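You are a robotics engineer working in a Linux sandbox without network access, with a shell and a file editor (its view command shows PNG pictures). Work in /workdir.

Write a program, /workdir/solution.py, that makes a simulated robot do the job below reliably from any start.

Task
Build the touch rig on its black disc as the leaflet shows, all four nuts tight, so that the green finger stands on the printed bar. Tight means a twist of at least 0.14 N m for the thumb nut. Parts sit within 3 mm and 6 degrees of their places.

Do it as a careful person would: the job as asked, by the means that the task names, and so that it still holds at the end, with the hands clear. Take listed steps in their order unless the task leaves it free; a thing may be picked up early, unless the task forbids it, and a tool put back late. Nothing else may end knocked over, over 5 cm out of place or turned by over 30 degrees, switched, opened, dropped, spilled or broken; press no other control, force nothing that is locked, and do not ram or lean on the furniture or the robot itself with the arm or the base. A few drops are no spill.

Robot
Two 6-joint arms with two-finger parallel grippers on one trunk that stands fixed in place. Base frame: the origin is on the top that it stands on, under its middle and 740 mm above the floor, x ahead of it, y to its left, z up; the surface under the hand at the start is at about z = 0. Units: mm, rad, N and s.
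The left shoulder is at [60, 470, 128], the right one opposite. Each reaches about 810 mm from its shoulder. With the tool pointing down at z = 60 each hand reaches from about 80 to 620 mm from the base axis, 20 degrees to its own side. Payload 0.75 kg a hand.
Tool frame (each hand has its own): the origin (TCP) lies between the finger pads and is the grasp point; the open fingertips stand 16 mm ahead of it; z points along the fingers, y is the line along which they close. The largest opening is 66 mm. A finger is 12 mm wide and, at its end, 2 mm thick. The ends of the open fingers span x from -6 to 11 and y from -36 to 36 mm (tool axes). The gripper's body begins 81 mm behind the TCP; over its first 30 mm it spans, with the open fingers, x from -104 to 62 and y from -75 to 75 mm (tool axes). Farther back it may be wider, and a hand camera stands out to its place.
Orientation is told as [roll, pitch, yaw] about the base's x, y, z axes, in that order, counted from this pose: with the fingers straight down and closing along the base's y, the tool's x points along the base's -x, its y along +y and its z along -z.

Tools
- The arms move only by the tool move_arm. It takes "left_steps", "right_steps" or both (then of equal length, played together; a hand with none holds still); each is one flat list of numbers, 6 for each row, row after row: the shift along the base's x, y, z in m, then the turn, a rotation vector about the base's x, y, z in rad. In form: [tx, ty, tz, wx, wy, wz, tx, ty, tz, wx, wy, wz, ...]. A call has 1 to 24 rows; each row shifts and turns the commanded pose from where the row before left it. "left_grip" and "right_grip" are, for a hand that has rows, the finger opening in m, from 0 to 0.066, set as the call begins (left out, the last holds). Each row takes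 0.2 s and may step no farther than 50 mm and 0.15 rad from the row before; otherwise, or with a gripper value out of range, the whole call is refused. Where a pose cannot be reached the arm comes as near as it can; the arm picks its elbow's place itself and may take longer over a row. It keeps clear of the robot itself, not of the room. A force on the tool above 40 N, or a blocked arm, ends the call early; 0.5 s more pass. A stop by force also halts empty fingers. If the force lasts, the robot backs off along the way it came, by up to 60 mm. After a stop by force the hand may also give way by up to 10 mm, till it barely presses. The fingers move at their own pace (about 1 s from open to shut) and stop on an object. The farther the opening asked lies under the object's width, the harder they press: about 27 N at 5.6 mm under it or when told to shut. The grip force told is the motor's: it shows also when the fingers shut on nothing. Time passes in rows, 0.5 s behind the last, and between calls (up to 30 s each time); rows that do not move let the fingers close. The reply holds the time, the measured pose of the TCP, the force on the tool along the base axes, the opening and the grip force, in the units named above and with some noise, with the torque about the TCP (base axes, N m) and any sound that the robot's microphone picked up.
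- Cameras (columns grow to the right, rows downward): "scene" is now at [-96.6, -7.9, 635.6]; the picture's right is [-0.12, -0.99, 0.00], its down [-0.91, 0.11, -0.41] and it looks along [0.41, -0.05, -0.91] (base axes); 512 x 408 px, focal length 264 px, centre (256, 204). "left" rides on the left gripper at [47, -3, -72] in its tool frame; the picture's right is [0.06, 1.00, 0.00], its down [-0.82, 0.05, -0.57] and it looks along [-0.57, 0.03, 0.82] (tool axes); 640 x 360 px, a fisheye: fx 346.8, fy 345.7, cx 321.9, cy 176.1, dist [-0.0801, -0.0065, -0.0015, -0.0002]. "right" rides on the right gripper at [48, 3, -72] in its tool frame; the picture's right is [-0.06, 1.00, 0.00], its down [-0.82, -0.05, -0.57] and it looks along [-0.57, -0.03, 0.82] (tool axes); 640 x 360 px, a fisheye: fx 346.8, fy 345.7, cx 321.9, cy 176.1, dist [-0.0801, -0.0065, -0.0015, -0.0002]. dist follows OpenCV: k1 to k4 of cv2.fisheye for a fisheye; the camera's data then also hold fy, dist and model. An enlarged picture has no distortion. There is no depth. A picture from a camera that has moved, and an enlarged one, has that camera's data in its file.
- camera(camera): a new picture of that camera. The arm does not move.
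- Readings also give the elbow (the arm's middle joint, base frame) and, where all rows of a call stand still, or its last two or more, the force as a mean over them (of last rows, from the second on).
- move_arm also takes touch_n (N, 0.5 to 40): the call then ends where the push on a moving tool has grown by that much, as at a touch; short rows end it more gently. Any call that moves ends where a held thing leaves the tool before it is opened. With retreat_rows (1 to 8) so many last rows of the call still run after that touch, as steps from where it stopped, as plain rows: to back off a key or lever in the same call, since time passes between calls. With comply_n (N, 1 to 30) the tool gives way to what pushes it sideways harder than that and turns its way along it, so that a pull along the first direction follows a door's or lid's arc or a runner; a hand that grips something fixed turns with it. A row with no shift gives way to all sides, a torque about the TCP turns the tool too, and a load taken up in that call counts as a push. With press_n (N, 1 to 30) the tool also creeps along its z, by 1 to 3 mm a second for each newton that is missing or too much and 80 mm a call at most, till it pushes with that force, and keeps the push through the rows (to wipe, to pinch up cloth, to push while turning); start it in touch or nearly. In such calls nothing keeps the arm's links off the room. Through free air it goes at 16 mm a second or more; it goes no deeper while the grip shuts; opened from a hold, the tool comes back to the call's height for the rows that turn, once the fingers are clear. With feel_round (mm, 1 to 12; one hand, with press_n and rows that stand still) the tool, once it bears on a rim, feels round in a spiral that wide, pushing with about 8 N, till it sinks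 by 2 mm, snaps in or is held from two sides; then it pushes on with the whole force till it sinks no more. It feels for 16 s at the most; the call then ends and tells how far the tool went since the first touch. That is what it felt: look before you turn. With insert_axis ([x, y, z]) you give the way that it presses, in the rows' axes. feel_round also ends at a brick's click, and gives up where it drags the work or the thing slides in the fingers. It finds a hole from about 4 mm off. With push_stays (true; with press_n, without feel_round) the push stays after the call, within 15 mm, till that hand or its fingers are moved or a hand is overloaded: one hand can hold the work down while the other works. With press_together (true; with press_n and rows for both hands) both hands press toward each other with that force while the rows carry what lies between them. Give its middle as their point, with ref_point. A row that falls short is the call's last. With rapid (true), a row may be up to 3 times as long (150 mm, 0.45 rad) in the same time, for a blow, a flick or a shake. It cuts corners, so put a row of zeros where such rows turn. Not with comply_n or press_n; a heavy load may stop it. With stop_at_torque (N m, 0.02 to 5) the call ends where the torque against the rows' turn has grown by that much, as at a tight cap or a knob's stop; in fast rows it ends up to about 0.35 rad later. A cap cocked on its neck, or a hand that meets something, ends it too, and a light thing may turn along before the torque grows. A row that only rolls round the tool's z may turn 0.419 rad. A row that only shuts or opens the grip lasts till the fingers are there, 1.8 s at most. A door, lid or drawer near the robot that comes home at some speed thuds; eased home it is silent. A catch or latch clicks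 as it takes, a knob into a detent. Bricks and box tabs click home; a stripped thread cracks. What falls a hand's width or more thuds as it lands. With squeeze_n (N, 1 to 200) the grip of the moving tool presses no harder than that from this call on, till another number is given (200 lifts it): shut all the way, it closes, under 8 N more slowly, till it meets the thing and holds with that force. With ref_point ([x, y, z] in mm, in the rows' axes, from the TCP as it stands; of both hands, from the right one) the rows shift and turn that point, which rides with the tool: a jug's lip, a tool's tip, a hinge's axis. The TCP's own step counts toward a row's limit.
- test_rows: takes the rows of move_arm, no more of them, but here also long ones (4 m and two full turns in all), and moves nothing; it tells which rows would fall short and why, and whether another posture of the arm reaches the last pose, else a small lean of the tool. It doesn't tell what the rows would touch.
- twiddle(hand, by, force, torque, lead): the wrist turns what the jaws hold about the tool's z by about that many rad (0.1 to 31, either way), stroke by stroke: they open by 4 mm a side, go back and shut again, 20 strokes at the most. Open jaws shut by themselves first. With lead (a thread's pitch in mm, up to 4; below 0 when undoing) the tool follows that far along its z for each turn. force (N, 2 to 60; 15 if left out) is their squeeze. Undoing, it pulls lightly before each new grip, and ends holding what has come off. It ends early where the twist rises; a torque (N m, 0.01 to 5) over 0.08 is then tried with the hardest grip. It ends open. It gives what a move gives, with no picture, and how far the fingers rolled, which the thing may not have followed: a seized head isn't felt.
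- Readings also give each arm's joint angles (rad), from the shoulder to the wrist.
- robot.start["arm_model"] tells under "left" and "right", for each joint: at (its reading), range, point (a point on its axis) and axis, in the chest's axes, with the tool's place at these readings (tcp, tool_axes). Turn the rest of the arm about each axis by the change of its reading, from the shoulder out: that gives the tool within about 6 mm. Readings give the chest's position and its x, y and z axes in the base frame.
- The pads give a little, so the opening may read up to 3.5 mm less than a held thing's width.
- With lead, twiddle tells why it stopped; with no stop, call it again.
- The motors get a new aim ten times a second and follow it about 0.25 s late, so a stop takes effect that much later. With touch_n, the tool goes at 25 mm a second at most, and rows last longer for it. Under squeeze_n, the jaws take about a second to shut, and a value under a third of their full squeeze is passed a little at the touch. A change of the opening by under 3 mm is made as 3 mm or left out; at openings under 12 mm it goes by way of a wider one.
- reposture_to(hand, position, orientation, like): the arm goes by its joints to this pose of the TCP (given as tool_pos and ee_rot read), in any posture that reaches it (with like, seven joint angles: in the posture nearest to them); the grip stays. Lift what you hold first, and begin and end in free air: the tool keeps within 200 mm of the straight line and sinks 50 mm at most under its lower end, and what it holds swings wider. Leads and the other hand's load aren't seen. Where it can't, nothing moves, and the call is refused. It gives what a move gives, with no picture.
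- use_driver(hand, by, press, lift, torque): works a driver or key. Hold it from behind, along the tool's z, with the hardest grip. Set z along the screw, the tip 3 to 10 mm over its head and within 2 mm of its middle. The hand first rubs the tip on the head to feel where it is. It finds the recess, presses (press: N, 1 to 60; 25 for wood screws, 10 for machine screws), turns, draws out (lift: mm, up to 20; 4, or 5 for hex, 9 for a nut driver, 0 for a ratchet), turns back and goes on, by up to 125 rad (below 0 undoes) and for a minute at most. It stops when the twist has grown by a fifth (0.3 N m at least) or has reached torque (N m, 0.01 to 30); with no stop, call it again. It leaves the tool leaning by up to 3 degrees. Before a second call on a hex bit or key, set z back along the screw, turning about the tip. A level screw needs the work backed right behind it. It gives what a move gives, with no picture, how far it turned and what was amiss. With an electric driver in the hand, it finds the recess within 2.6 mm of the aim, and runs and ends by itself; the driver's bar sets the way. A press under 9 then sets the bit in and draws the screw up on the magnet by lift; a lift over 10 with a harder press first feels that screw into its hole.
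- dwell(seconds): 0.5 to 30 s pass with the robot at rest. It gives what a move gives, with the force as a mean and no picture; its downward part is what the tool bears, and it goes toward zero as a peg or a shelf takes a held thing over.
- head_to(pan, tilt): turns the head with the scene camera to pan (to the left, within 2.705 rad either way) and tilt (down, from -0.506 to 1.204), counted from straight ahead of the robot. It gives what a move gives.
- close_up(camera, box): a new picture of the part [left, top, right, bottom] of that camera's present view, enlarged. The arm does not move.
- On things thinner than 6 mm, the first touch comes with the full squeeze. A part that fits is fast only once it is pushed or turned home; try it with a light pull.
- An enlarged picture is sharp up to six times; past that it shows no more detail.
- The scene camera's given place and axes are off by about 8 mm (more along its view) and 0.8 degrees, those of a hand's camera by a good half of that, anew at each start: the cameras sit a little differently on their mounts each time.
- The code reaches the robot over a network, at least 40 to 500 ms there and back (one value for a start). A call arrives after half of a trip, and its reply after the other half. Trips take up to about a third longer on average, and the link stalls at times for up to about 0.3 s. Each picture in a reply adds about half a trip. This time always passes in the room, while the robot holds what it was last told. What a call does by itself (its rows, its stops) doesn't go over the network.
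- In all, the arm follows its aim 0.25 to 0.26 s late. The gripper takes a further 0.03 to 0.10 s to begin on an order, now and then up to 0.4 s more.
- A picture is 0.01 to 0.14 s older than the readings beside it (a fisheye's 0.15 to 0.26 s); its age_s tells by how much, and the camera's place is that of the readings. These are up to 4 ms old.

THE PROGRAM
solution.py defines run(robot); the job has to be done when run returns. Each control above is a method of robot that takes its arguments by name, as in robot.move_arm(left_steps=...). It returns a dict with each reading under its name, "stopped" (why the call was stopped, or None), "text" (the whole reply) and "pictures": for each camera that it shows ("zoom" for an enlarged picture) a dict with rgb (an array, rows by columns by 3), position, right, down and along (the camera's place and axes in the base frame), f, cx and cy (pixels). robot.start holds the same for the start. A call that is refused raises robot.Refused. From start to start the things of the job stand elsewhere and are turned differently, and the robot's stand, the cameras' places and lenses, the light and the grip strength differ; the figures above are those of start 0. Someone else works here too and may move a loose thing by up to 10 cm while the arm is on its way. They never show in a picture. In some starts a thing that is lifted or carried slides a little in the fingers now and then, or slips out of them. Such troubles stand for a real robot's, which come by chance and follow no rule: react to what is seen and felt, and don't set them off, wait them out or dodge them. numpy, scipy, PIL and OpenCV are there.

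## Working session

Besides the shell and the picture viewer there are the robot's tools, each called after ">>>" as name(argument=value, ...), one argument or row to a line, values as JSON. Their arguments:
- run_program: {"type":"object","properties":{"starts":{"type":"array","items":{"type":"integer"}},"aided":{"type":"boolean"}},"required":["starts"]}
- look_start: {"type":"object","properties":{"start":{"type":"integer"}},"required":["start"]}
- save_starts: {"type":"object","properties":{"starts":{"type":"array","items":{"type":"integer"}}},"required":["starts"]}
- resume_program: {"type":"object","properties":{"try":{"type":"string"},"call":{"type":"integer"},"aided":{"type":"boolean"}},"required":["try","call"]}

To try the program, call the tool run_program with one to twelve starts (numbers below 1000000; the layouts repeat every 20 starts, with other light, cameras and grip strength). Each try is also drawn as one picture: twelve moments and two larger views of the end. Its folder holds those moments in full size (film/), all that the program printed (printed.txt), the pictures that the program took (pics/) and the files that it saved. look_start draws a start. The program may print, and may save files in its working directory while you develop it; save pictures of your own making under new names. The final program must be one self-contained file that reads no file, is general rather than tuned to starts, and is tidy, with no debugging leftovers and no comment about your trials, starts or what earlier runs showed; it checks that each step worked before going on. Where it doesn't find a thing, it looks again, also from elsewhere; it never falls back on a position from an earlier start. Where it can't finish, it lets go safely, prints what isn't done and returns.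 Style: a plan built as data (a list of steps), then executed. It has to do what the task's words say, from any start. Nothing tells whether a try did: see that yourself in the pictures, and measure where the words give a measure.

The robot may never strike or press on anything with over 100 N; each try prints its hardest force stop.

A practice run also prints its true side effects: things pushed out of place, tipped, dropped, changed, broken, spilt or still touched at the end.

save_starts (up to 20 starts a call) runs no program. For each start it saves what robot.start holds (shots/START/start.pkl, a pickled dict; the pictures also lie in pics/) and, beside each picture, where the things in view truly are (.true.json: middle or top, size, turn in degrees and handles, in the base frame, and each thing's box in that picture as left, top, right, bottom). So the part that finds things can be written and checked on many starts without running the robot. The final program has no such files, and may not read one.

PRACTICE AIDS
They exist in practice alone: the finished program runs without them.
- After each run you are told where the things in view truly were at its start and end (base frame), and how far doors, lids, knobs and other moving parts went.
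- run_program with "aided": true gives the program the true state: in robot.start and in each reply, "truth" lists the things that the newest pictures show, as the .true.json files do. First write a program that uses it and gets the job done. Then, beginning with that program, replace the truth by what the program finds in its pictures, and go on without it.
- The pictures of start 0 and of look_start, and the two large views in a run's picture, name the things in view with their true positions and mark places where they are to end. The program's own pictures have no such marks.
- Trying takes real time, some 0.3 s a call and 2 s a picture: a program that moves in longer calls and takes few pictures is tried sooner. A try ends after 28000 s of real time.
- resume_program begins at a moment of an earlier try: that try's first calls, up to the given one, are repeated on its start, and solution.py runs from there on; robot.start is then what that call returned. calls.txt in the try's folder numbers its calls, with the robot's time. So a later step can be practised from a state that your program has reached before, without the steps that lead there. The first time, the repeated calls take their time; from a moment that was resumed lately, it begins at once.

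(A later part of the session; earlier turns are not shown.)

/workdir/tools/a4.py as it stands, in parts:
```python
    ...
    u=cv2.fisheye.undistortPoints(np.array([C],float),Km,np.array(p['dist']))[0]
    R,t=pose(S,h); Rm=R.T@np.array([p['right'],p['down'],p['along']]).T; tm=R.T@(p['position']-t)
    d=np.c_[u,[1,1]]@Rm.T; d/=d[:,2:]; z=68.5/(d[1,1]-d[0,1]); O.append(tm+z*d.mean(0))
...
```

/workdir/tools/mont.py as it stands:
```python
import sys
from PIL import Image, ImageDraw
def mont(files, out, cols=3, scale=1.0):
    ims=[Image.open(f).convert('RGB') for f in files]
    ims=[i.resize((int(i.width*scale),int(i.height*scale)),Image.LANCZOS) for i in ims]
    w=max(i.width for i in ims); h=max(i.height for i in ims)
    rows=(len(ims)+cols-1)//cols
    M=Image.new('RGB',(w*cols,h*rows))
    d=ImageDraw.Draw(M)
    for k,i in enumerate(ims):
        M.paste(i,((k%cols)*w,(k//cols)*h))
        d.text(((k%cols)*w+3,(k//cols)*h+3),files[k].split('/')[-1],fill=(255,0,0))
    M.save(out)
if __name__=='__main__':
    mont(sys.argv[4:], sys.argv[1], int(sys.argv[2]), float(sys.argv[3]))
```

```bash
cd /workdir && mkdir -p src && cat > src/a_geometry.py <<'EOF'
"""Builds the touch rig on its disc, part by part, as the leaflet shows.

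Every thing is a small model of boxes and cylinders whose edges are fitted to the
pictures. Lengths are in mm, angles in rad, poses are 4 x 4 matrices.
"""
import itertools

import cv2
import numpy as np
from scipy.spatial.transform import Rotation

# ---------------------------------------------------------------- poses

DEG = np.pi / 180


def turn(vector):
    return Rotation.from_rotvec(vector).as_matrix()


def turn_vector(matrix):
    return Rotation.from_matrix(matrix[:3, :3]).as_rotvec()


def frame(axes=np.eye(3), place=(0, 0, 0)):
    u, _, vt = np.linalg.svd(axes)
    pose = np.eye(4)
    pose[:3, :3], pose[:3, 3] = u @ vt, place
    return pose


def at(x=0.0, y=0.0, z=0.0, yaw=0.0):
    return frame(turn([0, 0, yaw]), (x, y, z))


def inv(pose):
    return np.linalg.inv(pose)


def moved(pose, points):
    return np.asarray(points, float) @ pose[:3, :3].T + pose[:3, 3]


def about(pivot, change):
    """The motion that turns by change[3:] about the pivot and shifts by change[:3]."""
    axes = turn(change[3:])
    return frame(axes, pivot - axes @ pivot + change[:3])


def gap(goal, pose):
    """The shift and the turn that lead from the pose to the goal."""
    return np.r_[goal[:3, 3] - pose[:3, 3], turn_vector(goal[:3, :3] @ pose[:3, :3].T)]


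def yaw_of(pose):
    return np.arctan2(-pose[0, 1], pose[1, 1])


def tilt_of(pose):
    return np.arccos(np.clip(pose[2, 2], -1, 1))


def wrapped(angle, period=2 * np.pi):
    return (angle + period / 2) % period - period / 2


def norm(vector):
    return float(np.linalg.norm(vector))


EOF
cat > src/c_vision.py <<'EOF'
# ---------------------------------------------------------------- seeing

CORNERS = np.array([[1, 1, 0], [-1, 1, 0], [-1, -1, 0], [1, -1, 0]], float)
UP = np.array([0.0, 0.0, 1.0])


def line_points(a, b, step):
    length = norm(b - a)
    margin = min(0.3, 2.0 / length)
    share = np.linspace(margin, 1 - margin, max(1, int(length / step)))[:, None]
    return a + share * (b - a), np.tile((b - a) / length, (len(share), 1))


def circle_points(centre, radius, step):
    angle = np.linspace(0, 2 * np.pi, max(10, int(2 * np.pi * radius / step)), endpoint=False)
    cos, sin = np.cos(angle), np.sin(angle)
    return centre + radius * np.c_[cos, sin, 0 * cos], np.c_[-sin, cos, 0 * cos]


def edge_points(piece, eye, step):
    """Points on the edges of one piece of a model, and the edges' directions there."""
    kind, x, y, foot, top, half_x, half_y = piece
    step = step * max(1.0, np.sqrt(max(half_x, half_y) / 10))
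    middle = np.array([x, y, 0.0])
    levels = (top, foot) if kind in SOLID else (top,)
    if kind in ('rod', 'ring'):
        edges = [circle_points(middle + z * UP, half_x, step) for z in levels]
        away = np.hypot(*(eye - middle)[:2])
        sides = []
        if away > half_x:
            bearing = np.arctan2(eye[1] - y, eye[0] - x) + np.arccos(half_x / away) * np.array([1, -1])
            sides = middle + half_x * np.c_[np.cos(bearing), np.sin(bearing), [0, 0]]
    else:
        sides = middle + CORNERS * [half_x, half_y, 0]
        edges = [line_points(sides[i - 1] + z * UP, sides[i] + z * UP, step)
                 for z in levels for i in range(4)]
    if kind in SOLID:
        edges += [line_points(side + foot * UP, side + top * UP, step) for side in sides]
    return np.vstack([e[0] for e in edges]), np.vstack([e[1] for e in edges])


def hidden_by(model, points, eye, margin):
    """Which points the model's solids, grown by the margin, hide from the eye."""
    hidden = np.zeros(len(points), bool)
    ray = eye - points + 1e-9
    for kind, x, y, foot, top, half_x, half_y in model:
        if kind not in SOLID:
            continue
        start = points - [x, y, (foot + top) / 2]
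        half = np.array([half_x, half_y, (top - foot) / 2]) + margin
        a, b = (-half - start) / ray, (half - start) / ray
        enter, leave = np.minimum(a, b).max(1), np.maximum(a, b).min(1)
        if kind == 'rod':
            speed = (ray[:, :2] ** 2).sum(1)
            nearest = -(start[:, :2] * ray[:, :2]).sum(1) / speed
            chord = nearest ** 2 - ((start[:, :2] ** 2).sum(1) - half[0] ** 2) / speed
            chord = np.sqrt(np.maximum(chord, 0))
            enter, leave = np.maximum(enter, nearest - chord), np.minimum(leave, nearest + chord)
        hidden |= np.maximum(enter, 0) < np.minimum(leave, 1)
    return hidden


class View:
    """One undistorted picture, with the pose of its camera."""

    def __init__(self, picture):
        self.rgb = picture['rgb']
        self.f, self.centre = picture['f'], np.array([picture['cx'], picture['cy']])
        self.pose = frame(np.array([picture[k] for k in ('right', 'down', 'along')]).T,
                          picture['position'])
        self.size = np.array(self.rgb.shape[1::-1])
        self.blocked = np.zeros(self.rgb.shape[:2], np.uint8)
        smooth = cv2.GaussianBlur(self.rgb.astype(np.float32), (0, 0), 0.9)
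        level = np.sqrt(cv2.GaussianBlur(smooth.mean(2), (0, 0), 6) + 10)[..., None]
        self.grey = smooth.mean(2)
        self.slope = [cv2.Sobel(smooth, -1, *order) / (8 * level) for order in ((1, 0), (0, 1))]
        self.grain = max(0.025, float(np.median(np.linalg.norm(self.slope[0][::3, ::3], axis=2))))
        self.maps = {}

    def project(self, points):
        local = moved(inv(self.pose), points)
        return local[..., :2] / np.maximum(local[..., 2:], 1) * self.f + self.centre

    def on_level(self, pixels, z):
        ray = np.c_[(np.atleast_2d(pixels) - self.centre) / self.f, np.ones(np.size(pixels) // 2)]
        ray = ray @ self.pose[:3, :3].T
        return self.pose[:3, 3] + ray * ((z - self.pose[2, 3]) / ray[:, 2:])

    def shows(self, points, border=3):
        pixel = self.project(points)
        inside = ((pixel >= border) & (pixel < self.size - border)).all(-1)
        column, row = np.clip(pixel, 0, self.size - 1).astype(int).T
        return inside & (self.blocked[row, column] == 0)

    def sample(self, image, pixel):
        pixel = pixel.astype(np.float32)
        return cv2.remap(image, pixel[..., 0], pixel[..., 1], cv2.INTER_LINEAR)

    def normals(self, points, directions):
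        along = self.project(points + 0.1 * directions) - self.project(points)
        return along[:, ::-1] * [-1, 1] / (np.linalg.norm(along, axis=1, keepdims=True) + 1e-9)

    def outline(self, bodies, others=(), pixels=7, border=3):
        """The visible edge points of bodies, each a (model, pose), with others in the way."""
        eye = self.pose[:3, 3]
        points, directions = [np.zeros((0, 3))], [np.zeros((0, 3))]
        for model, pose in bodies:
            local_eye = moved(inv(pose), eye)
            for piece in model:
                distance = norm(local_eye - [piece[1], piece[2], piece[4]])
                p, d = edge_points(piece, local_eye, pixels * distance / self.f)
                points.append(moved(pose, p))
                directions.append(d @ pose[:3, :3].T)
        points, directions = np.vstack(points), np.vstack(directions)
        sight = (points - eye) / np.linalg.norm(points - eye, axis=1, keepdims=True)
        keep = self.shows(points, border) & (np.abs((sight * directions).sum(1)) < 0.985)
        points, directions = points[keep], directions[keep]
        for group, margin in ((bodies, -0.05), (others, 1.0)):
            for model, pose in group:
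                back = inv(pose)
                keep = ~hidden_by(model, moved(back, points), moved(back, eye), margin)
                points, directions = points[keep], directions[keep]
        return points, directions

    def edge_maps(self, reach):
        """For eight directions, how surely an edge of that direction lies near each pixel."""
        reach = max(1, int(round(reach)))
        if reach not in self.maps:
            gx, gy = self.slope
            xx, xy, yy = ((a * b).sum(2) for a, b in ((gx, gx), (gx, gy), (gy, gy)))
            power = np.hypot(xx - yy, 2 * xy) + 1e-9
            sure = power / (power + (10 * self.grain) ** 2)
            spot = cv2.getStructuringElement(cv2.MORPH_ELLIPSE, (2 * (reach // 2) + 1,) * 2)
            maps = []
            for angle in np.arange(8) * np.pi / 4:
                agree = np.maximum(((xx - yy) * np.cos(angle) + 2 * xy * np.sin(angle)) / power, 0)
                found = (sure * agree ** 2).astype(np.float32)
                found[self.blocked > 0] = 0
                maps.append(cv2.GaussianBlur(cv2.dilate(found, spot), (0, 0), 0.4 * reach + 0.3))
            self.maps[reach] = np.pad(np.array(maps), ((0, 0), (1, 1), (1, 1)))
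        return self.maps[reach]

    def search(self, outline, pivot, shifts, yaws=(0.0,), slack=1.5, count=1):
        """The motions, of those tried, that lay the outline best on the picture's edges."""
        points, directions = outline
        if len(points) < 8:
            return [np.eye(4)]
        maps = self.edge_maps(slack * self.f / norm(points.mean(0) - self.pose[:3, 3]))
        local_shifts = (shifts @ self.pose[:3, :3]).astype(np.float32)
        scores = np.zeros((len(yaws), len(shifts)), np.float32)
        for row, yaw in zip(scores, yaws):
            spin = about(pivot, np.r_[0, 0, 0, 0, 0, yaw])
            spun = moved(spin, points)
            normal = self.normals(spun, directions @ spin[:3, :3].T)
            layers = np.round(np.arctan2(normal[:, 1], normal[:, 0]) * 8 / np.pi).astype(int) % 8
            for point, layer in zip(moved(inv(self.pose), spun).astype(np.float32), layers):
                local = point + local_shifts
                pixel = local[:, :2] * (self.f / np.maximum(local[:, 2:], 1)) + (self.centre + 1.5)
                column, line = np.clip(pixel, 0, self.size + 1).astype(int).T
                row += maps[layer, line, column]
        motions = []
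        for _ in range(count):
            i, j = np.unravel_index(scores.argmax(), scores.shape)
            motions.append(about(pivot, np.r_[shifts[j], 0, 0, yaws[i]]))
            scores[:, np.linalg.norm((shifts - shifts[j])[:, :2], axis=1) < 4 * slack] = -1
        return motions

    def edges_near(self, pixel, normal, reach):
        """Offsets along each normal of the five strongest edges, and how sure each is."""
        offsets = np.arange(-reach - 1, reach + 2)
        along = normal[:, ::-1] * [1, -1]
        across = 0
        for side in (-2, 0, 2):
            grid = (pixel + side * along)[:, None] + offsets[None, :, None] * normal[:, None]
            across = across + sum(self.sample(self.slope[k], grid) * normal[:, k, None, None]
                                  for k in (0, 1)) / 3
        power = np.linalg.norm(across, axis=2) / self.grain
        before, here, after = power[:, :-2], power[:, 1:-1], power[:, 2:]
        peaks = np.where((here > before) & (here >= after) & (here > 2.5), here, 0)
        place = offsets[1:-1] + 0.5 * (before - after) / np.minimum(before - 2 * here + after, -1e-6)
        best = np.argsort(-peaks, axis=1)[:, :5]
        peaks = np.take_along_axis(peaks, best, 1)
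        return np.where(peaks > 0, np.take_along_axis(place, best, 1), 1e3), peaks / (peaks + 8)

    def rates(self, points, pivot):
        """How the pixels of points change with a shift and a turn about the pivot."""
        here = self.project(points)
        moves = [np.broadcast_to(axis, points.shape) for axis in np.eye(3)]
        moves += [np.cross(axis, points - pivot) for axis in np.eye(3)]
        return np.stack([(self.project(points + 1e-4 * m) - here) / 1e-4 for m in moves], -1)

    def support(self, outline, within=1.5):
        """The share of an outline that lies on edges of the picture."""
        points, directions = outline
        if len(points) < 6:
            return 0.0
        place, sure = self.edges_near(self.project(points), self.normals(points, directions), 4)
        return float(np.minimum(1, 2.5 * (sure * (np.abs(place) < within)).max(1)).mean())

    def fit(self, outline, pivot, spread, reach=8, start=np.zeros(6), marks=None):
        """The motion that lays an outline on the nearest edges, and its covariance.

        The outline has already been moved by start from where it was expected with the
        given spread. Marks are points with their known pixels.
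        """
        points, directions = outline
        prior = np.diag(1 / np.asarray(spread, float) ** 2)
        if len(points) < 6:
            return np.eye(4), np.linalg.inv(prior)
        pixel, normal = self.project(points), self.normals(points, directions)
        place, sure = self.edges_near(pixel, normal, reach)
        change = np.zeros(6)
        for scale in np.r_[np.geomspace(reach / 2, 0.6, 8), 0.6, 0.6]:
            motion = about(pivot, change)
            now = moved(motion, points)
            miss = place - ((self.project(now) - pixel) * normal).sum(1)[:, None]
            liking = sure ** 2 / (1 + (miss / (1.5 * scale)) ** 2) ** 2
            pick = np.arange(len(now)), liking.argmax(1)
            rate = np.einsum('nk,nkj->nj', normal, self.rates(now, pivot + change[:3]))
            miss, weight = miss[pick], liking[pick] / (2 * scale) ** 2
            if marks is not None and len(marks[0]):
                now = moved(motion, marks[0])
                off = marks[1] - self.project(now)
                trust = 4 / scale ** 2 / (1 + (off ** 2).sum(1) / (1.5 * scale) ** 2) ** 2
                rate = np.vstack([rate, self.rates(now, pivot + change[:3]).reshape(-1, 6)])
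                miss, weight = np.r_[miss, off.ravel()], np.r_[weight, trust.repeat(2)]
            stiffness = (rate.T * weight) @ rate + prior
            change += np.linalg.solve(stiffness, rate.T @ (weight * miss) - prior @ (start + change))
        return about(pivot, change), np.linalg.inv(stiffness)

    def ring_marks(self, disc, others, reach):
        """The disc's printed rings that are seen within reach of where they are expected."""
        rings = moved(disc, RINGS)
        keep = self.shows(rings, 8)
        for model, pose in others:
            back = inv(pose)
            keep &= ~hidden_by(model, moved(back, rings + 3 * UP), moved(back, self.pose[:3, 3]), 2.5)
        cell, half = 0.25, 11
        radius = np.hypot(*np.mgrid[-half:half + 1, -half:half + 1]) * cell
        pattern = (1.5 * np.exp(-((radius - 1.8) / 0.35) ** 2) - (radius < 1.45)).astype(np.float32)
        span = int(reach / cell) + half + 1
        grid = np.mgrid[-span:span + 1, -span:span + 1].transpose(1, 2, 0) * cell @ disc[:3, :2].T
        points, pixels = [], []
        for ring in rings[keep]:
            match = cv2.matchTemplate(self.sample(self.grey, self.project(ring + grid)), pattern,
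                                      cv2.TM_CCOEFF_NORMED)
            i, j = np.unravel_index(match.argmax(), match.shape)
            if match[i, j] > 0.6 and 0 < min(i, j) and max(i, j) < len(match) - 1:
                fine = [0.5 * (a - c) / (a - 2 * b + c)
                        for a, b, c in (match[i - 1:i + 2, j], match[i, j - 1:j + 2])]
                points.append(ring)
                pixels.append(self.project(ring + disc[:3, :2] @ (np.add((i, j), fine) + half - span) * cell))
        return np.reshape(points, (-1, 3)), np.reshape(pixels, (-1, 2))


def lattice(step, *reaches):
    """All shifts within the reaches along x, y and z."""
    steps = np.broadcast_to(step, 3)
    return np.array(list(itertools.product(
        *(np.arange(-int(r / s), int(r / s) + 1) * s for r, s in zip(reaches, steps)))), float)


EOF
cat > tools/dims.py <<'EOF'
D0=dict(dz=10,dr=100,sx=18,sy=42,st=46,sr=3.5,sr2=2.2,sc=1.3,sb=22,kx=72,kh=15,kt=40,ki=8.5,
 ax=-58,ay=-27,ahx=102,ahy=95,spr=7.5,sph=3.8,nr=9.8,nh=3.4,lpx=29,lpy=60,lh=3.6,lsx=18,lsy=42,lq=6.5,lcr=13,lct=36,lcb=18,lcp=5,lcp2=4,lhh=11,lht=17,
 bx=54,by=-32,bhx=112,bhy=102,uh=3,ux=21,uy=51,uq=5.5,bt=21,bh=3,rx=6,ry=40,pr=6,pt=36.5,pb=24.5,phh=8,pht=24,
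 qh=7.5,qh2=6,qc0=96,qc1=102,qhh=12,qht=32,fq=8,fqx=33,fr=8,frx=-33,fx=8,tr=10,tb=61,tsr=7,thh=12,tht=32,thi=8,apy=12.5,apx=46,sp_t=19,n_t=20,q_t=126,t_t=73,lc_t=42,r_t=36,f_t=27)
def box(hx,hy,z0,z1,x=0,y=0): return ('box',x,y,z0,z1,hx,hy)
def rod(r,z0,z1,x=0,y=0): return ('rod',x,y,z0,z1,r,r)
def ring(r,z,x=0,y=0): return ('ring',x,y,z,z,r,r)
def square(h,z,x=0,y=0): return ('square',x,y,z,z,h,h)
Q=[(1,1),(1,-1),(-1,1),(-1,-1)]
def models(D):
    globals().update(D)
    disc=[rod(dr,0,dz),box(kh,kh,dz,kt,kx),square(ki,kt,kx)]
    for a,b in Q: disc+=[rod(sr,sb,st-sc,a*sx,b*sy),ring(sr2,st,a*sx,b*sy)]
    A=[box(ahx,ahy,0,7,ax,ay),box(lpx,lpy,15,21),square(lq,21),rod(lcr,lcb,lct,0,-96),box(lcp,lcp,lct,lc_t-1,0,-96),square(lcp2,lc_t,0,-96),box(lhh,lhh,7,lht,0,-96)]
    for a,b in Q: A+=[ring(lh,21,a*lsx,b*lsy)]
    for y in (41,-5,-51,-97): A+=[rod(spr,7,sp_t,-124,y),ring(sph,sp_t,-124,y),rod(nr,7,n_t,-74,y),ring(nh,n_t,-74,y)]
    B=[box(bhx,bhy,0,7,bx,by),box(29,60,15,21),square(uq,21),box(29,60,7,bt,80),box(rx,ry,bt,r_t,80),
       box(qh,qh,qht,q_t-1.5,144,-122),square(qh2,q_t,144,-122),box(12,12,qc0,qc1,144,-122),box(qhh,qhh,7,qht,144,-122),
       box(apx,apy,7,f_t,fx,-110),square(fq,f_t,fx+fqx,-110),ring(fr,f_t,fx+frx,-110),rod(tr,tb,t_t,90,-110),rod(tsr,tht,tb,90,-110),box(thh,thh,7,tht,90,-110),square(thi,tht,90,-110)]
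    for a,b in Q: B+=[ring(uh,21,a*ux,b*uy),ring(bh,bt,80+a*ux,b*uy)]
    for y in (50,12,-26,-64): B+=[rod(pr,pb,pt,146,y),box(phh,phh,7,pht,146,y)]
    return dict(disc=disc,A=A,B=B)
EOF
cat > tools/ba.py <<'EOF'
import pickle,sys,time; sys.path.insert(0,'tools')
SOLID=('box','rod')
exec(open('src/a_geometry.py').read()+open('src/c_vision.py').read())
import dims
np.set_printoptions(precision=2,suppress=True,linewidth=200)
RINGS=np.array([[i*25,j*25,10] for i in range(-3,4) for j in range(-3,4) if np.hypot(i,j)*25<85],float)
W=dict(disc=at(214,-42,0,6*DEG),A=at(183,245,0,4.6*DEG),B=at(95,-244,0,0))
def draw(v,out,name=None):
    im=cv2.resize(v.rgb,None,fx=1.5,fy=1.5,interpolation=cv2.INTER_CUBIC)
    for u in v.project(out[0]): cv2.circle(im,tuple((((u+.5)*1.5-.5)*16).astype(int).tolist()),16,(0,255,0),-1,cv2.LINE_AA,4)
    return im
if __name__=='__main__':
  L=pickle.load(open('runs/008_start0/log.pkl','rb')); M=dims.models(dims.D0); V=[]
  for n,k,r,tag in L:
    if n=='move_arm': last=r
    if tag not in W: continue
    t0=time.time(); v=View(r['pictures']['zoom']); v.given=v.pose.copy(); v.tag=tag; v.hand=k['camera']; v.read=last
    B=[(M[tag],W[tag])]; piv=np.array(last[v.hand+'_tool_pos'])
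    if v.f>1000: v.pose=V[-1].pose
    else:
      best=None
      for m in v.search(v.outline(B,pixels=14),piv,lattice((2,2,5),30,30,15),np.arange(-6,7,2)*DEG,2.5,3):
        v.pose=inv(m)@v.given
        for reach in (20,10,5):
            marks=v.ring_marks(W[tag],[],3) if tag=='disc' else None
            m,c=v.fit(v.outline(B),piv,[10]*3+[.05]*3,reach,marks=marks); v.pose=inv(m)@v.pose
        s=v.support(v.outline(B))
        if best is None or s>best[0]: best=(s,v.pose)
      v.pose=best[1]
    g=gap(v.pose,v.given)
    print(len(V),tag,v.hand,'%.2f'%best[0],g[:3],g[3:]/DEG,'%.1f'%(time.time()-t0)); v.maps={}; V.append(v)
    cv2.imwrite(f'/tmp/v{len(V)-1:02d}.png',draw(v,v.outline(B))[...,::-1])
  pickle.dump([dict(pic=dict(rgb=v.rgb,f=v.f,cx=v.centre[0],cy=v.centre[1],right=v.given[:3,0],down=v.given[:3,1],along=v.given[:3,2],position=v.given[:3,3]),pose=v.pose,tag=v.tag,hand=v.hand,read=v.read) for v in V],open('views.pkl','wb'))
EOF
python3 tools/ba.py; python3 tools/mont.py /tmp/m.png 3 0.6 /tmp/v{00,06,07,14,22,23}.png
```

```text
0 disc left 0.32 [23.5   9.89 16.37] [ 0.97  4.73 -0.07] 0.6
1 disc left 0.32 [19.03 16.77  8.14] [-1.74  2.89  4.95] 0.5
2 disc left 0.39 [12.96 12.17 18.49] [ 3.31 -1.46 -6.73] 0.5
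3 disc left 0.26 [-0.92  7.77  1.25] [ 2.86 -1.28 -2.49] 0.6
4 disc left 0.33 [-1.47 -0.87 19.8 ] [2.69 1.76 3.24] 0.4
5 disc left 0.33 [-1.47 -0.87 19.8 ] [2.7  1.77 3.23] 0.0
6 A left 0.72 [0.32 8.29 4.66] [ 2.7  -1.32 -3.08] 0.6
7 A left 0.66 [2.43 8.4  4.79] [ 2.69 -1.38 -3.51] 0.7
8 A left 0.73 [1.31 8.83 4.48] [ 2.56 -1.49 -3.61] 0.7
9 A left 0.65 [ 0.33 -1.28  2.6 ] [ 2.83  0.46 -3.5 ] 0.5
10 A left 0.61 [10.29  6.64  7.84] [ 2.13 -0.37 -3.46] 0.7
11 A left 0.54 [1.74 6.77 7.31] [ 3.39  0.08 -3.3 ] 0.4
12 A left 0.77 [0.51 7.11 4.46] [ 3.21 -0.58 -3.38] 0.4
13 A left 0.76 [9.94 7.31 6.89] [ 1.83 -0.73 -3.5 ] 0.4
14 B right 0.50 [ 5.96 -2.08 -3.47] [1.61 1.74 3.35] 0.8
15 B right 0.50 [ 4.41  0.16 -7.04] [0.89 0.93 2.9 ] 0.6
16 B right 0.52 [ 4.61  0.61 -4.56] [0.76 1.43 2.82] 0.8
17 B right 0.40 [ 0.2   8.98 -6.75] [1.05 1.06 3.12] 0.7
18 B right 0.55 [-2.34  9.44 -5.45] [0.4  0.87 2.83] 0.5
19 B right 0.40 [-4.67 -0.37 -7.24] [ 0.64 -1.52  3.08] 0.7
20 B right 0.52 [ 1.67  0.4  -3.07] [0.81 1.27 3.08] 0.8
21 B right 0.43 [-1.31 -3.69 -2.63] [ 2.3  -0.04  3.54] 0.7
22 B right 0.60 [ 4.34 -0.55 -2.81] [1.   1.66 3.58] 0.9
23 B right 0.56 [ 5.   -0.38 -5.65] [1.48 0.97 3.26] 0.7
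24 B right 0.74 [4.83 4.4  3.09] [-0.31  0.54  3.33] 0.4
25 B right 0.56 [ 1.46  9.85 -6.25] [1.15 0.95 3.44] 0.8
26 disc right 0.38 [17.81 -6.24  1.53] [1.81 3.2  5.12] 0.5
27 disc right 0.26 [-6.75 10.81  8.45] [ 0.16  2.36 -4.22] 0.5
28 disc right 0.40 [ -5.81 -13.08  -5.99] [2.16 1.08 4.24] 0.5
```

View /tmp/m.png

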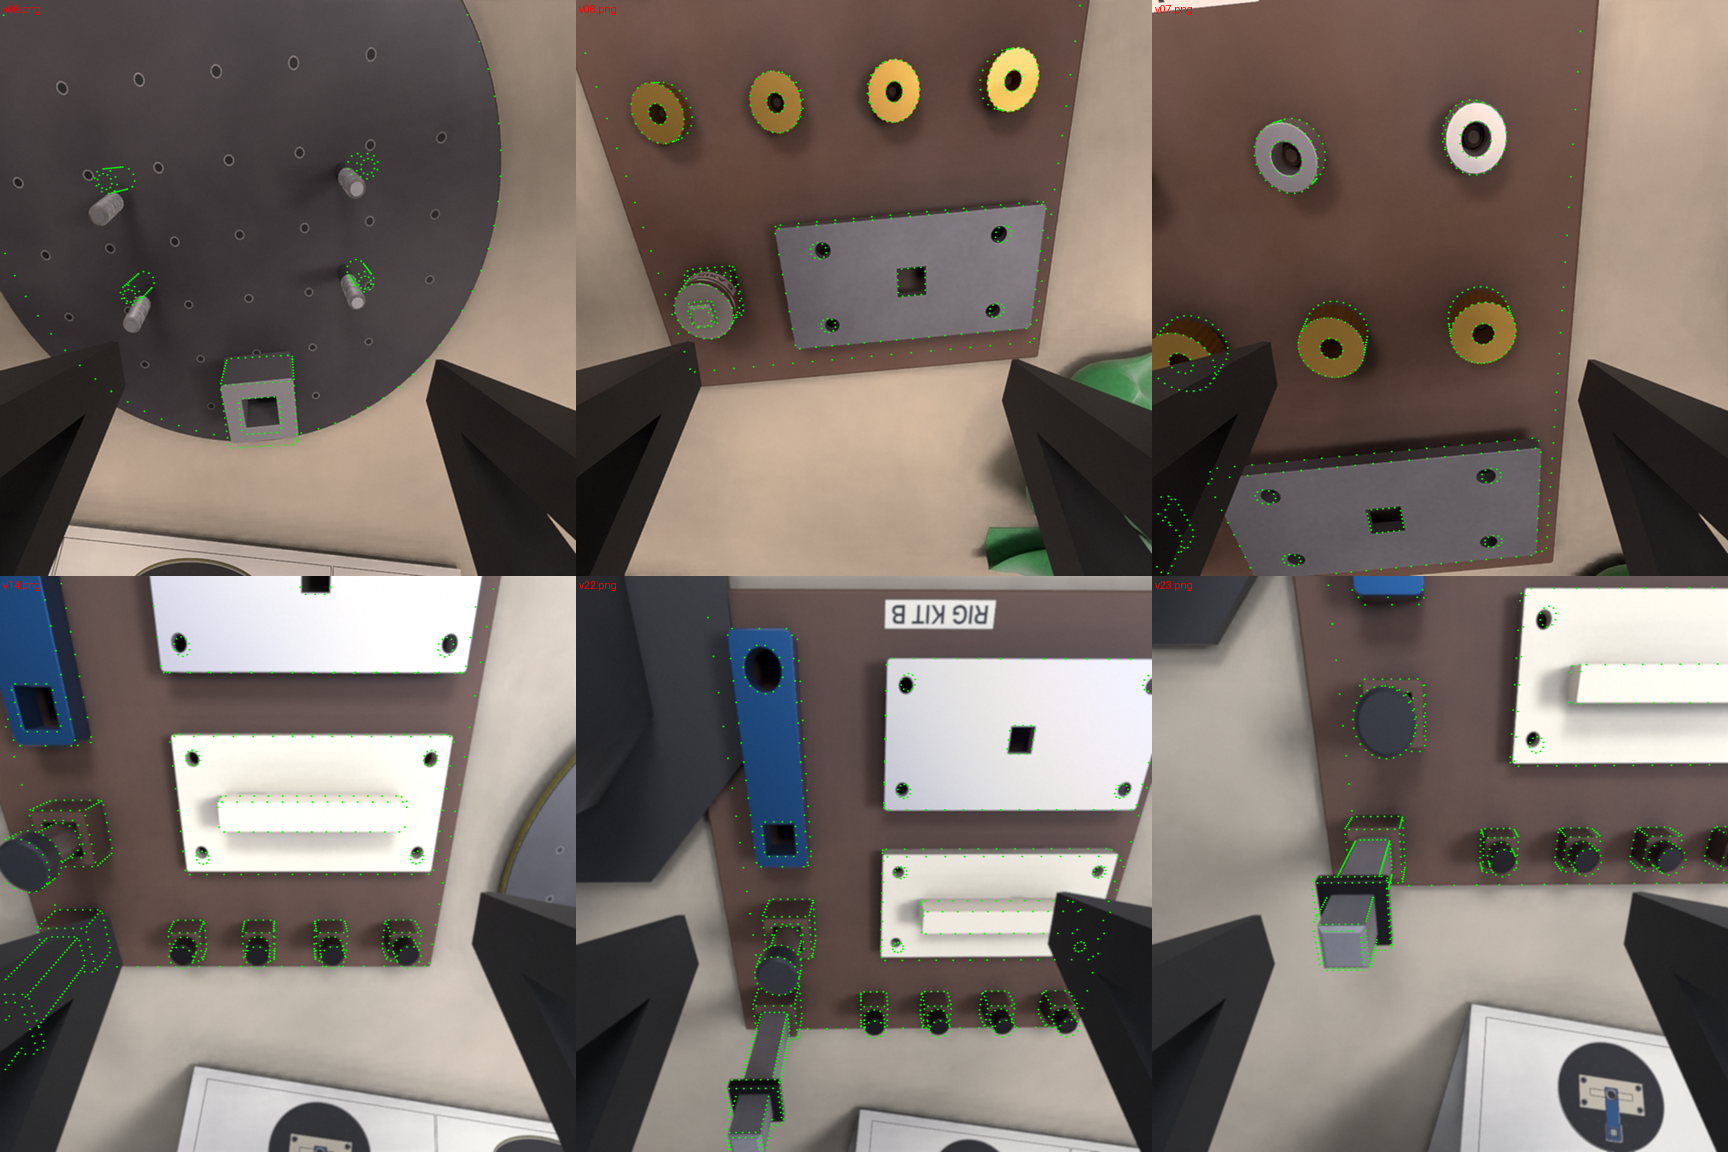

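```bash
cd /workdir && cat > tools/ba2.py <<'EOF'
exec(open('tools/ba.py').read().split("if __name__")[0])
VV=pickle.load(open('views.pkl','rb')); V=[]
for d in VV:
    v=View(d['pic']); v.given=v.pose.copy(); v.pose=d['pose']; v.tag=d['tag']; v.hand=d['hand']; v.read=d['read']; V.append(v)
    if v.f<1000:
        polys={'left':[[(0,408),(135,374),(145,430),(60,640),(0,640)],[(485,393),(640,450),(640,640),(530,640),(468,445)]],'right':[[(0,392),(125,372),(142,432),(45,640),(0,640)],[(530,345),(640,362),(640,640),(620,640),(518,410)]]}[v.hand]
        cv2.fillPoly(v.blocked,[np.array(p) for p in polys],1)
from scipy.optimize import least_squares
init={0:([0,8,1],[2.8,-1.2,-2.3]),1:([0,0,0],[2.8,-.5,-2.5]),2:([8,8,3],[2.2,-1,-2.5]),3:([-1,8,1],[2.8,-1.2,-2.5]),4:([-1,8,1],[2.8,-1.2,-2.5]),5:([-1,8,1],[2.8,-1.2,-2.5])}
dims.D0['dr']=99.5
for i,v in enumerate(V):
    if v.tag!='disc': continue
    if i in init: v.pose=about(v.given[:3,3],np.r_[init[i][0],np.array(init[i][1])*DEG])@v.given
    else:
        v.pose=about(v.given[:3,3],np.r_[0,0,-5,np.array([1,1.2,3])*DEG])@v.given
        v.pose=inv(v.search(v.outline([([dims.ring(99.5,10)],W['disc'])]),v.pose[:3,3],lattice(1.5,25,25,0),slack=3)[0])@v.pose
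    if i==5: v.pose=V[4].pose
    else:
      for reach in (8,3,1):
        X,U=v.ring_marks(W['disc'],[],reach); piv=v.pose[:3,3]
        s=least_squares(lambda x:(v.project(moved(about(piv,x),X))-U).ravel(),np.zeros(6),loss='soft_l1',f_scale=.3); v.pose=inv(about(piv,s.x))@v.pose
    g=gap(v.pose,v.given); print(i,len(X),'%.2f'%s.fun.std(),g[:3],g[3:]/DEG); VV[i]['pose']=v.pose
def tri(obs):
    s=least_squares(lambda x:np.concatenate([V[i].project(moved(W['disc'],x))-u for i,u in obs]),[0,0,40.]); return s.x,s.fun.std()
print(tri([(0,np.array([357,188])/.9),(4,np.array([143,127])/.75)]),tri([(0,np.array([357,302])/.9),(4,np.array([178,289])/.75)]))
print(moved(inv(W['disc']),V[0].on_level(np.array([[220,384],[294,378],[298,440],[229,445]])/.9,40)))
print(moved(inv(W['A']),V[6].on_level(np.array([[701-576,385],[1038-576,355],[1086-576,0]])/.9,7)))
print(moved(inv(W['B']),V[22].on_level(np.array([[728-576,588-576],[747-576,1028-576]])/.9,7)),moved(inv(W['B']),V[14].on_level(np.array([[430,966-576]])/.9,7)))
pickle.dump(VV,open('views.pkl','wb'))
EOF
python3 tools/ba2.py
```

```text
0 31 0.07 [-0.58  7.64  0.77] [ 2.83 -1.32 -2.29]
1 29 0.14 [-1.27 -1.42 -0.83] [ 3.29 -0.74 -2.4 ]
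2 28 0.15 [9.04 6.58 4.1 ] [ 2.08 -0.89 -2.51]
3 20 0.09 [-0.82  7.73  1.26] [ 2.88 -1.24 -2.49]
4 14 0.11 [-0.82  7.44  1.82] [ 2.79 -1.   -2.74]
5 14 0.11 [-0.82  7.44  1.82] [ 2.8  -1.   -2.74]
26 28 0.07 [ 4.07 -2.39 -7.08] [1.16 0.76 3.83]
27 23 0.12 [ 1.17  6.88 -8.44] [1.5  0.99 3.61]
28 25 0.10 [-5.78 -5.11 -6.31] [1.05 0.99 3.66]
(array([-17.61,  39.74,  44.8 ]), np.float64(0.9385153661096133)) (array([18.16, 39.84, 43.29]), np.float64(0.2519714980625211))
[[ 47.05 -13.69  40.  ]
 [ 47.73  15.41  40.  ]
 [ 78.06  14.59  40.  ]
 [ 77.03 -15.07  40.  ]]
[[  52.73 -118.76    7.  ]
 [  52.64   71.77    7.  ]
 [ -96.14   70.18    7.  ]]
[[ -52.2  -124.09    7.  ]
 [ 165.33 -146.35    7.  ]] [[166.23  71.09   7.  ]]
```

```bash
cd /workdir && cat > tools/ba3.py <<'EOF'
exec(open('tools/ba2.py').read().split("from scipy.optimize")[0])
import json
D=dict(dims.D0); D.update(sx=18,sy=40,kx=62.5,dr=99.5,lsy=40,ax=-58,ahx=111,ay=-24,ahy=95,bx=57,bhx=109,by=-37,bhy=109,ux=20,uy=50,phh=7.5,thh=11,qc0=92,qc1=97,fq=7.5,qh=7)
KEYS=dict(disc='dr sx sy st sr sr2 sc sb kx kh kt ki'.split(),
 A='ax ay ahx ahy spr sph nr nh lh lsx lsy lq lcr lct lcb lcp lcp2 lhh lht sp_t n_t lc_t lpx lpy'.split(),
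 B='bx by bhx bhy uh ux uy uq bt bh rx ry pr pt pb phh pht qh qh2 qc0 qc1 qhh qht fq fqx fr frx fx tr tb tsr thh tht thi apx apy q_t t_t r_t f_t'.split())
W['A']=at(183,245,0,4.6*DEG)
for tag in ('disc','A','B'):
    VS=[v for v in V if v.tag==tag]; keys=KEYS[tag]; base=dict(D)
    for reach,scale in [(16,5),(14,4),(12,3),(10,2.5),(8,2),(8,1.5),(6,1.2),(6,1),(5,.8),(5,.7),(4,.6),(4,.6)]:
        model=dims.models(D)[tag]; dM=[]
        for k in keys:
            E=dict(D); E[k]+=1e-3; dM.append(dims.models(E)[tag])
        n=len(keys); N=n+6*len(VS); H=np.zeros((N,N)); b=np.zeros(N)
        for vi,v in enumerate(VS):
            eye=moved(inv(W[tag]),v.pose[:3,3]); piv=v.pose[:3,3]; sl=np.r_[np.arange(n),n+6*vi+np.arange(6)]
            for pi,piece in enumerate(model):
                step=6.003*norm(eye-[piece[1],piece[2],piece[4]])/v.f
                p,d=edge_points(piece,eye,step); P=moved(W[tag],p); T=d@W[tag][:3,:3].T
                keep=v.shows(P,5)&~hidden_by(model,p,eye,-.05)
                if keep.sum()==0: continue
                px=v.project(P[keep]); nr=v.normals(P[keep],T[keep]); J=np.zeros((keep.sum(),n+6))
                for ki,m in enumerate(dM):
                    if m[pi]!=piece:
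                        p2=edge_points(m[pi],eye,step)[0]
                        if len(p2)==len(p): J[:,ki]=((v.project(moved(W[tag],p2[keep]))-px)*nr).sum(1)/1e-3
                J[:,n:]=np.einsum('nk,nkj->nj',nr,v.rates(P[keep],piv))
                pl,su=v.edges_near(px,nr,reach); lk=su**2/(1+(pl/(1.5*scale))**2)**2; k=np.arange(len(px)),lk.argmax(1)
                w=lk[k]/scale**2; H[np.ix_(sl,sl)]+=(J.T*w)@J; b[sl]+=J.T@(w*pl[k])
            if tag=='disc':
                X,U=v.ring_marks(W[tag],[],1); J=v.rates(X,piv).reshape(-1,6); s=sl[n:]
                H[np.ix_(s,s)]+=50*J.T@J; b[s]+=50*J.T@(U-v.project(X)).ravel()
        H[np.arange(n),np.arange(n)]+=.05; b[:n]+=.05*np.array([base[k]-D[k] for k in keys]); H+=np.eye(N)*1e-3
        x=np.linalg.solve(H,b); sd=np.sqrt(np.diag(np.linalg.inv(H)))
        for k,dx in zip(keys,x): D[k]+=dx
        for vi,v in enumerate(VS): v.pose=inv(about(v.pose[:3,3],x[n+6*vi:n+6*vi+6]))@v.pose
    print(tag,' '.join('%s=%.2f(%.2f)'%(k,D[k],s) for k,s in zip(keys,sd)))
    B=[(dims.models(D)[tag],W[tag])]
    print(' '.join('%.2f'%v.support(v.outline(B)) for v in VS))
    for v in VS: cv2.imwrite(f'/tmp/v{V.index(v):02d}.png',draw(v,v.outline(B))[...,::-1])
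for d,v in zip(VV,V): d['pose']=v.pose
pickle.dump(VV,open('views2.pkl','wb')); json.dump(D,open('dims.json','w'))
EOF
python3 tools/ba3.py;  python3 tools/mont.py /tmp/m.png 3 0.66 /tmp/v{03,12,13,15,20,23}.png
```

```text
disc dr=98.56(0.02) sx=17.86(0.01) sy=39.66(0.01) st=44.93(0.04) sr=3.00(0.00) sr2=1.97(0.01) sc=1.63(0.04) sb=23.48(0.04) kx=65.40(0.02) kh=14.90(0.01) kt=34.50(0.04) ki=7.18(0.02)
0.93 0.90 0.91 0.93 0.89 0.94 0.92 0.91 0.88
A ax=-57.70(3.13) ay=-23.87(0.14) ahx=111.30(3.13) ahy=95.54(0.14) spr=7.32(0.01) sph=3.55(0.02) nr=9.86(0.01) nh=3.18(0.01) lh=3.50(0.01) lsx=18.00(0.02) lsy=40.01(0.02) lq=6.82(0.02) lcr=13.08(0.01) lct=35.69(0.07) lcb=19.74(0.10) lcp=5.04(0.02) lcp2=3.79(0.02) lhh=11.16(0.03) lht=17.75(0.13) sp_t=18.97(0.10) n_t=20.13(0.05) lc_t=41.46(0.10) lpx=28.97(0.01) lpy=59.93(0.02)
0.87 0.92 0.86 0.91 0.88 0.85 0.89 0.86
B bx=57.92(0.02) by=-38.12(0.03) bhx=109.74(0.02) bhy=109.54(0.03) uh=2.92(0.01) ux=20.01(0.02) uy=51.96(0.02) uq=5.22(0.02) bt=17.15(0.03) bh=2.81(0.02) rx=5.94(0.01) ry=39.74(0.03) pr=5.89(0.01) pt=35.13(0.05) pb=24.96(0.06) phh=6.89(0.01) pht=23.39(0.05) qh=7.02(0.01) qh2=5.48(0.03) qc0=95.14(0.13) qc1=95.14(0.13) qhh=11.43(0.04) qht=30.54(0.18) fq=7.19(0.02) fqx=33.18(0.06) fr=7.34(0.02) frx=-32.91(0.05) fx=7.96(0.04) tr=9.93(0.02) tb=60.74(0.09) tsr=6.85(0.03) thh=11.21(0.02) tht=32.80(0.08) thi=7.36(0.04) apx=45.90(0.04) apy=12.45(0.02) q_t=126.03(0.10) t_t=71.50(0.09) r_t=35.30(0.05) f_t=26.61(0.11)
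0.89 0.80 0.86 0.88 1.00 0.97 0.88 0.85 0.91 0.89 0.85 0.89
```

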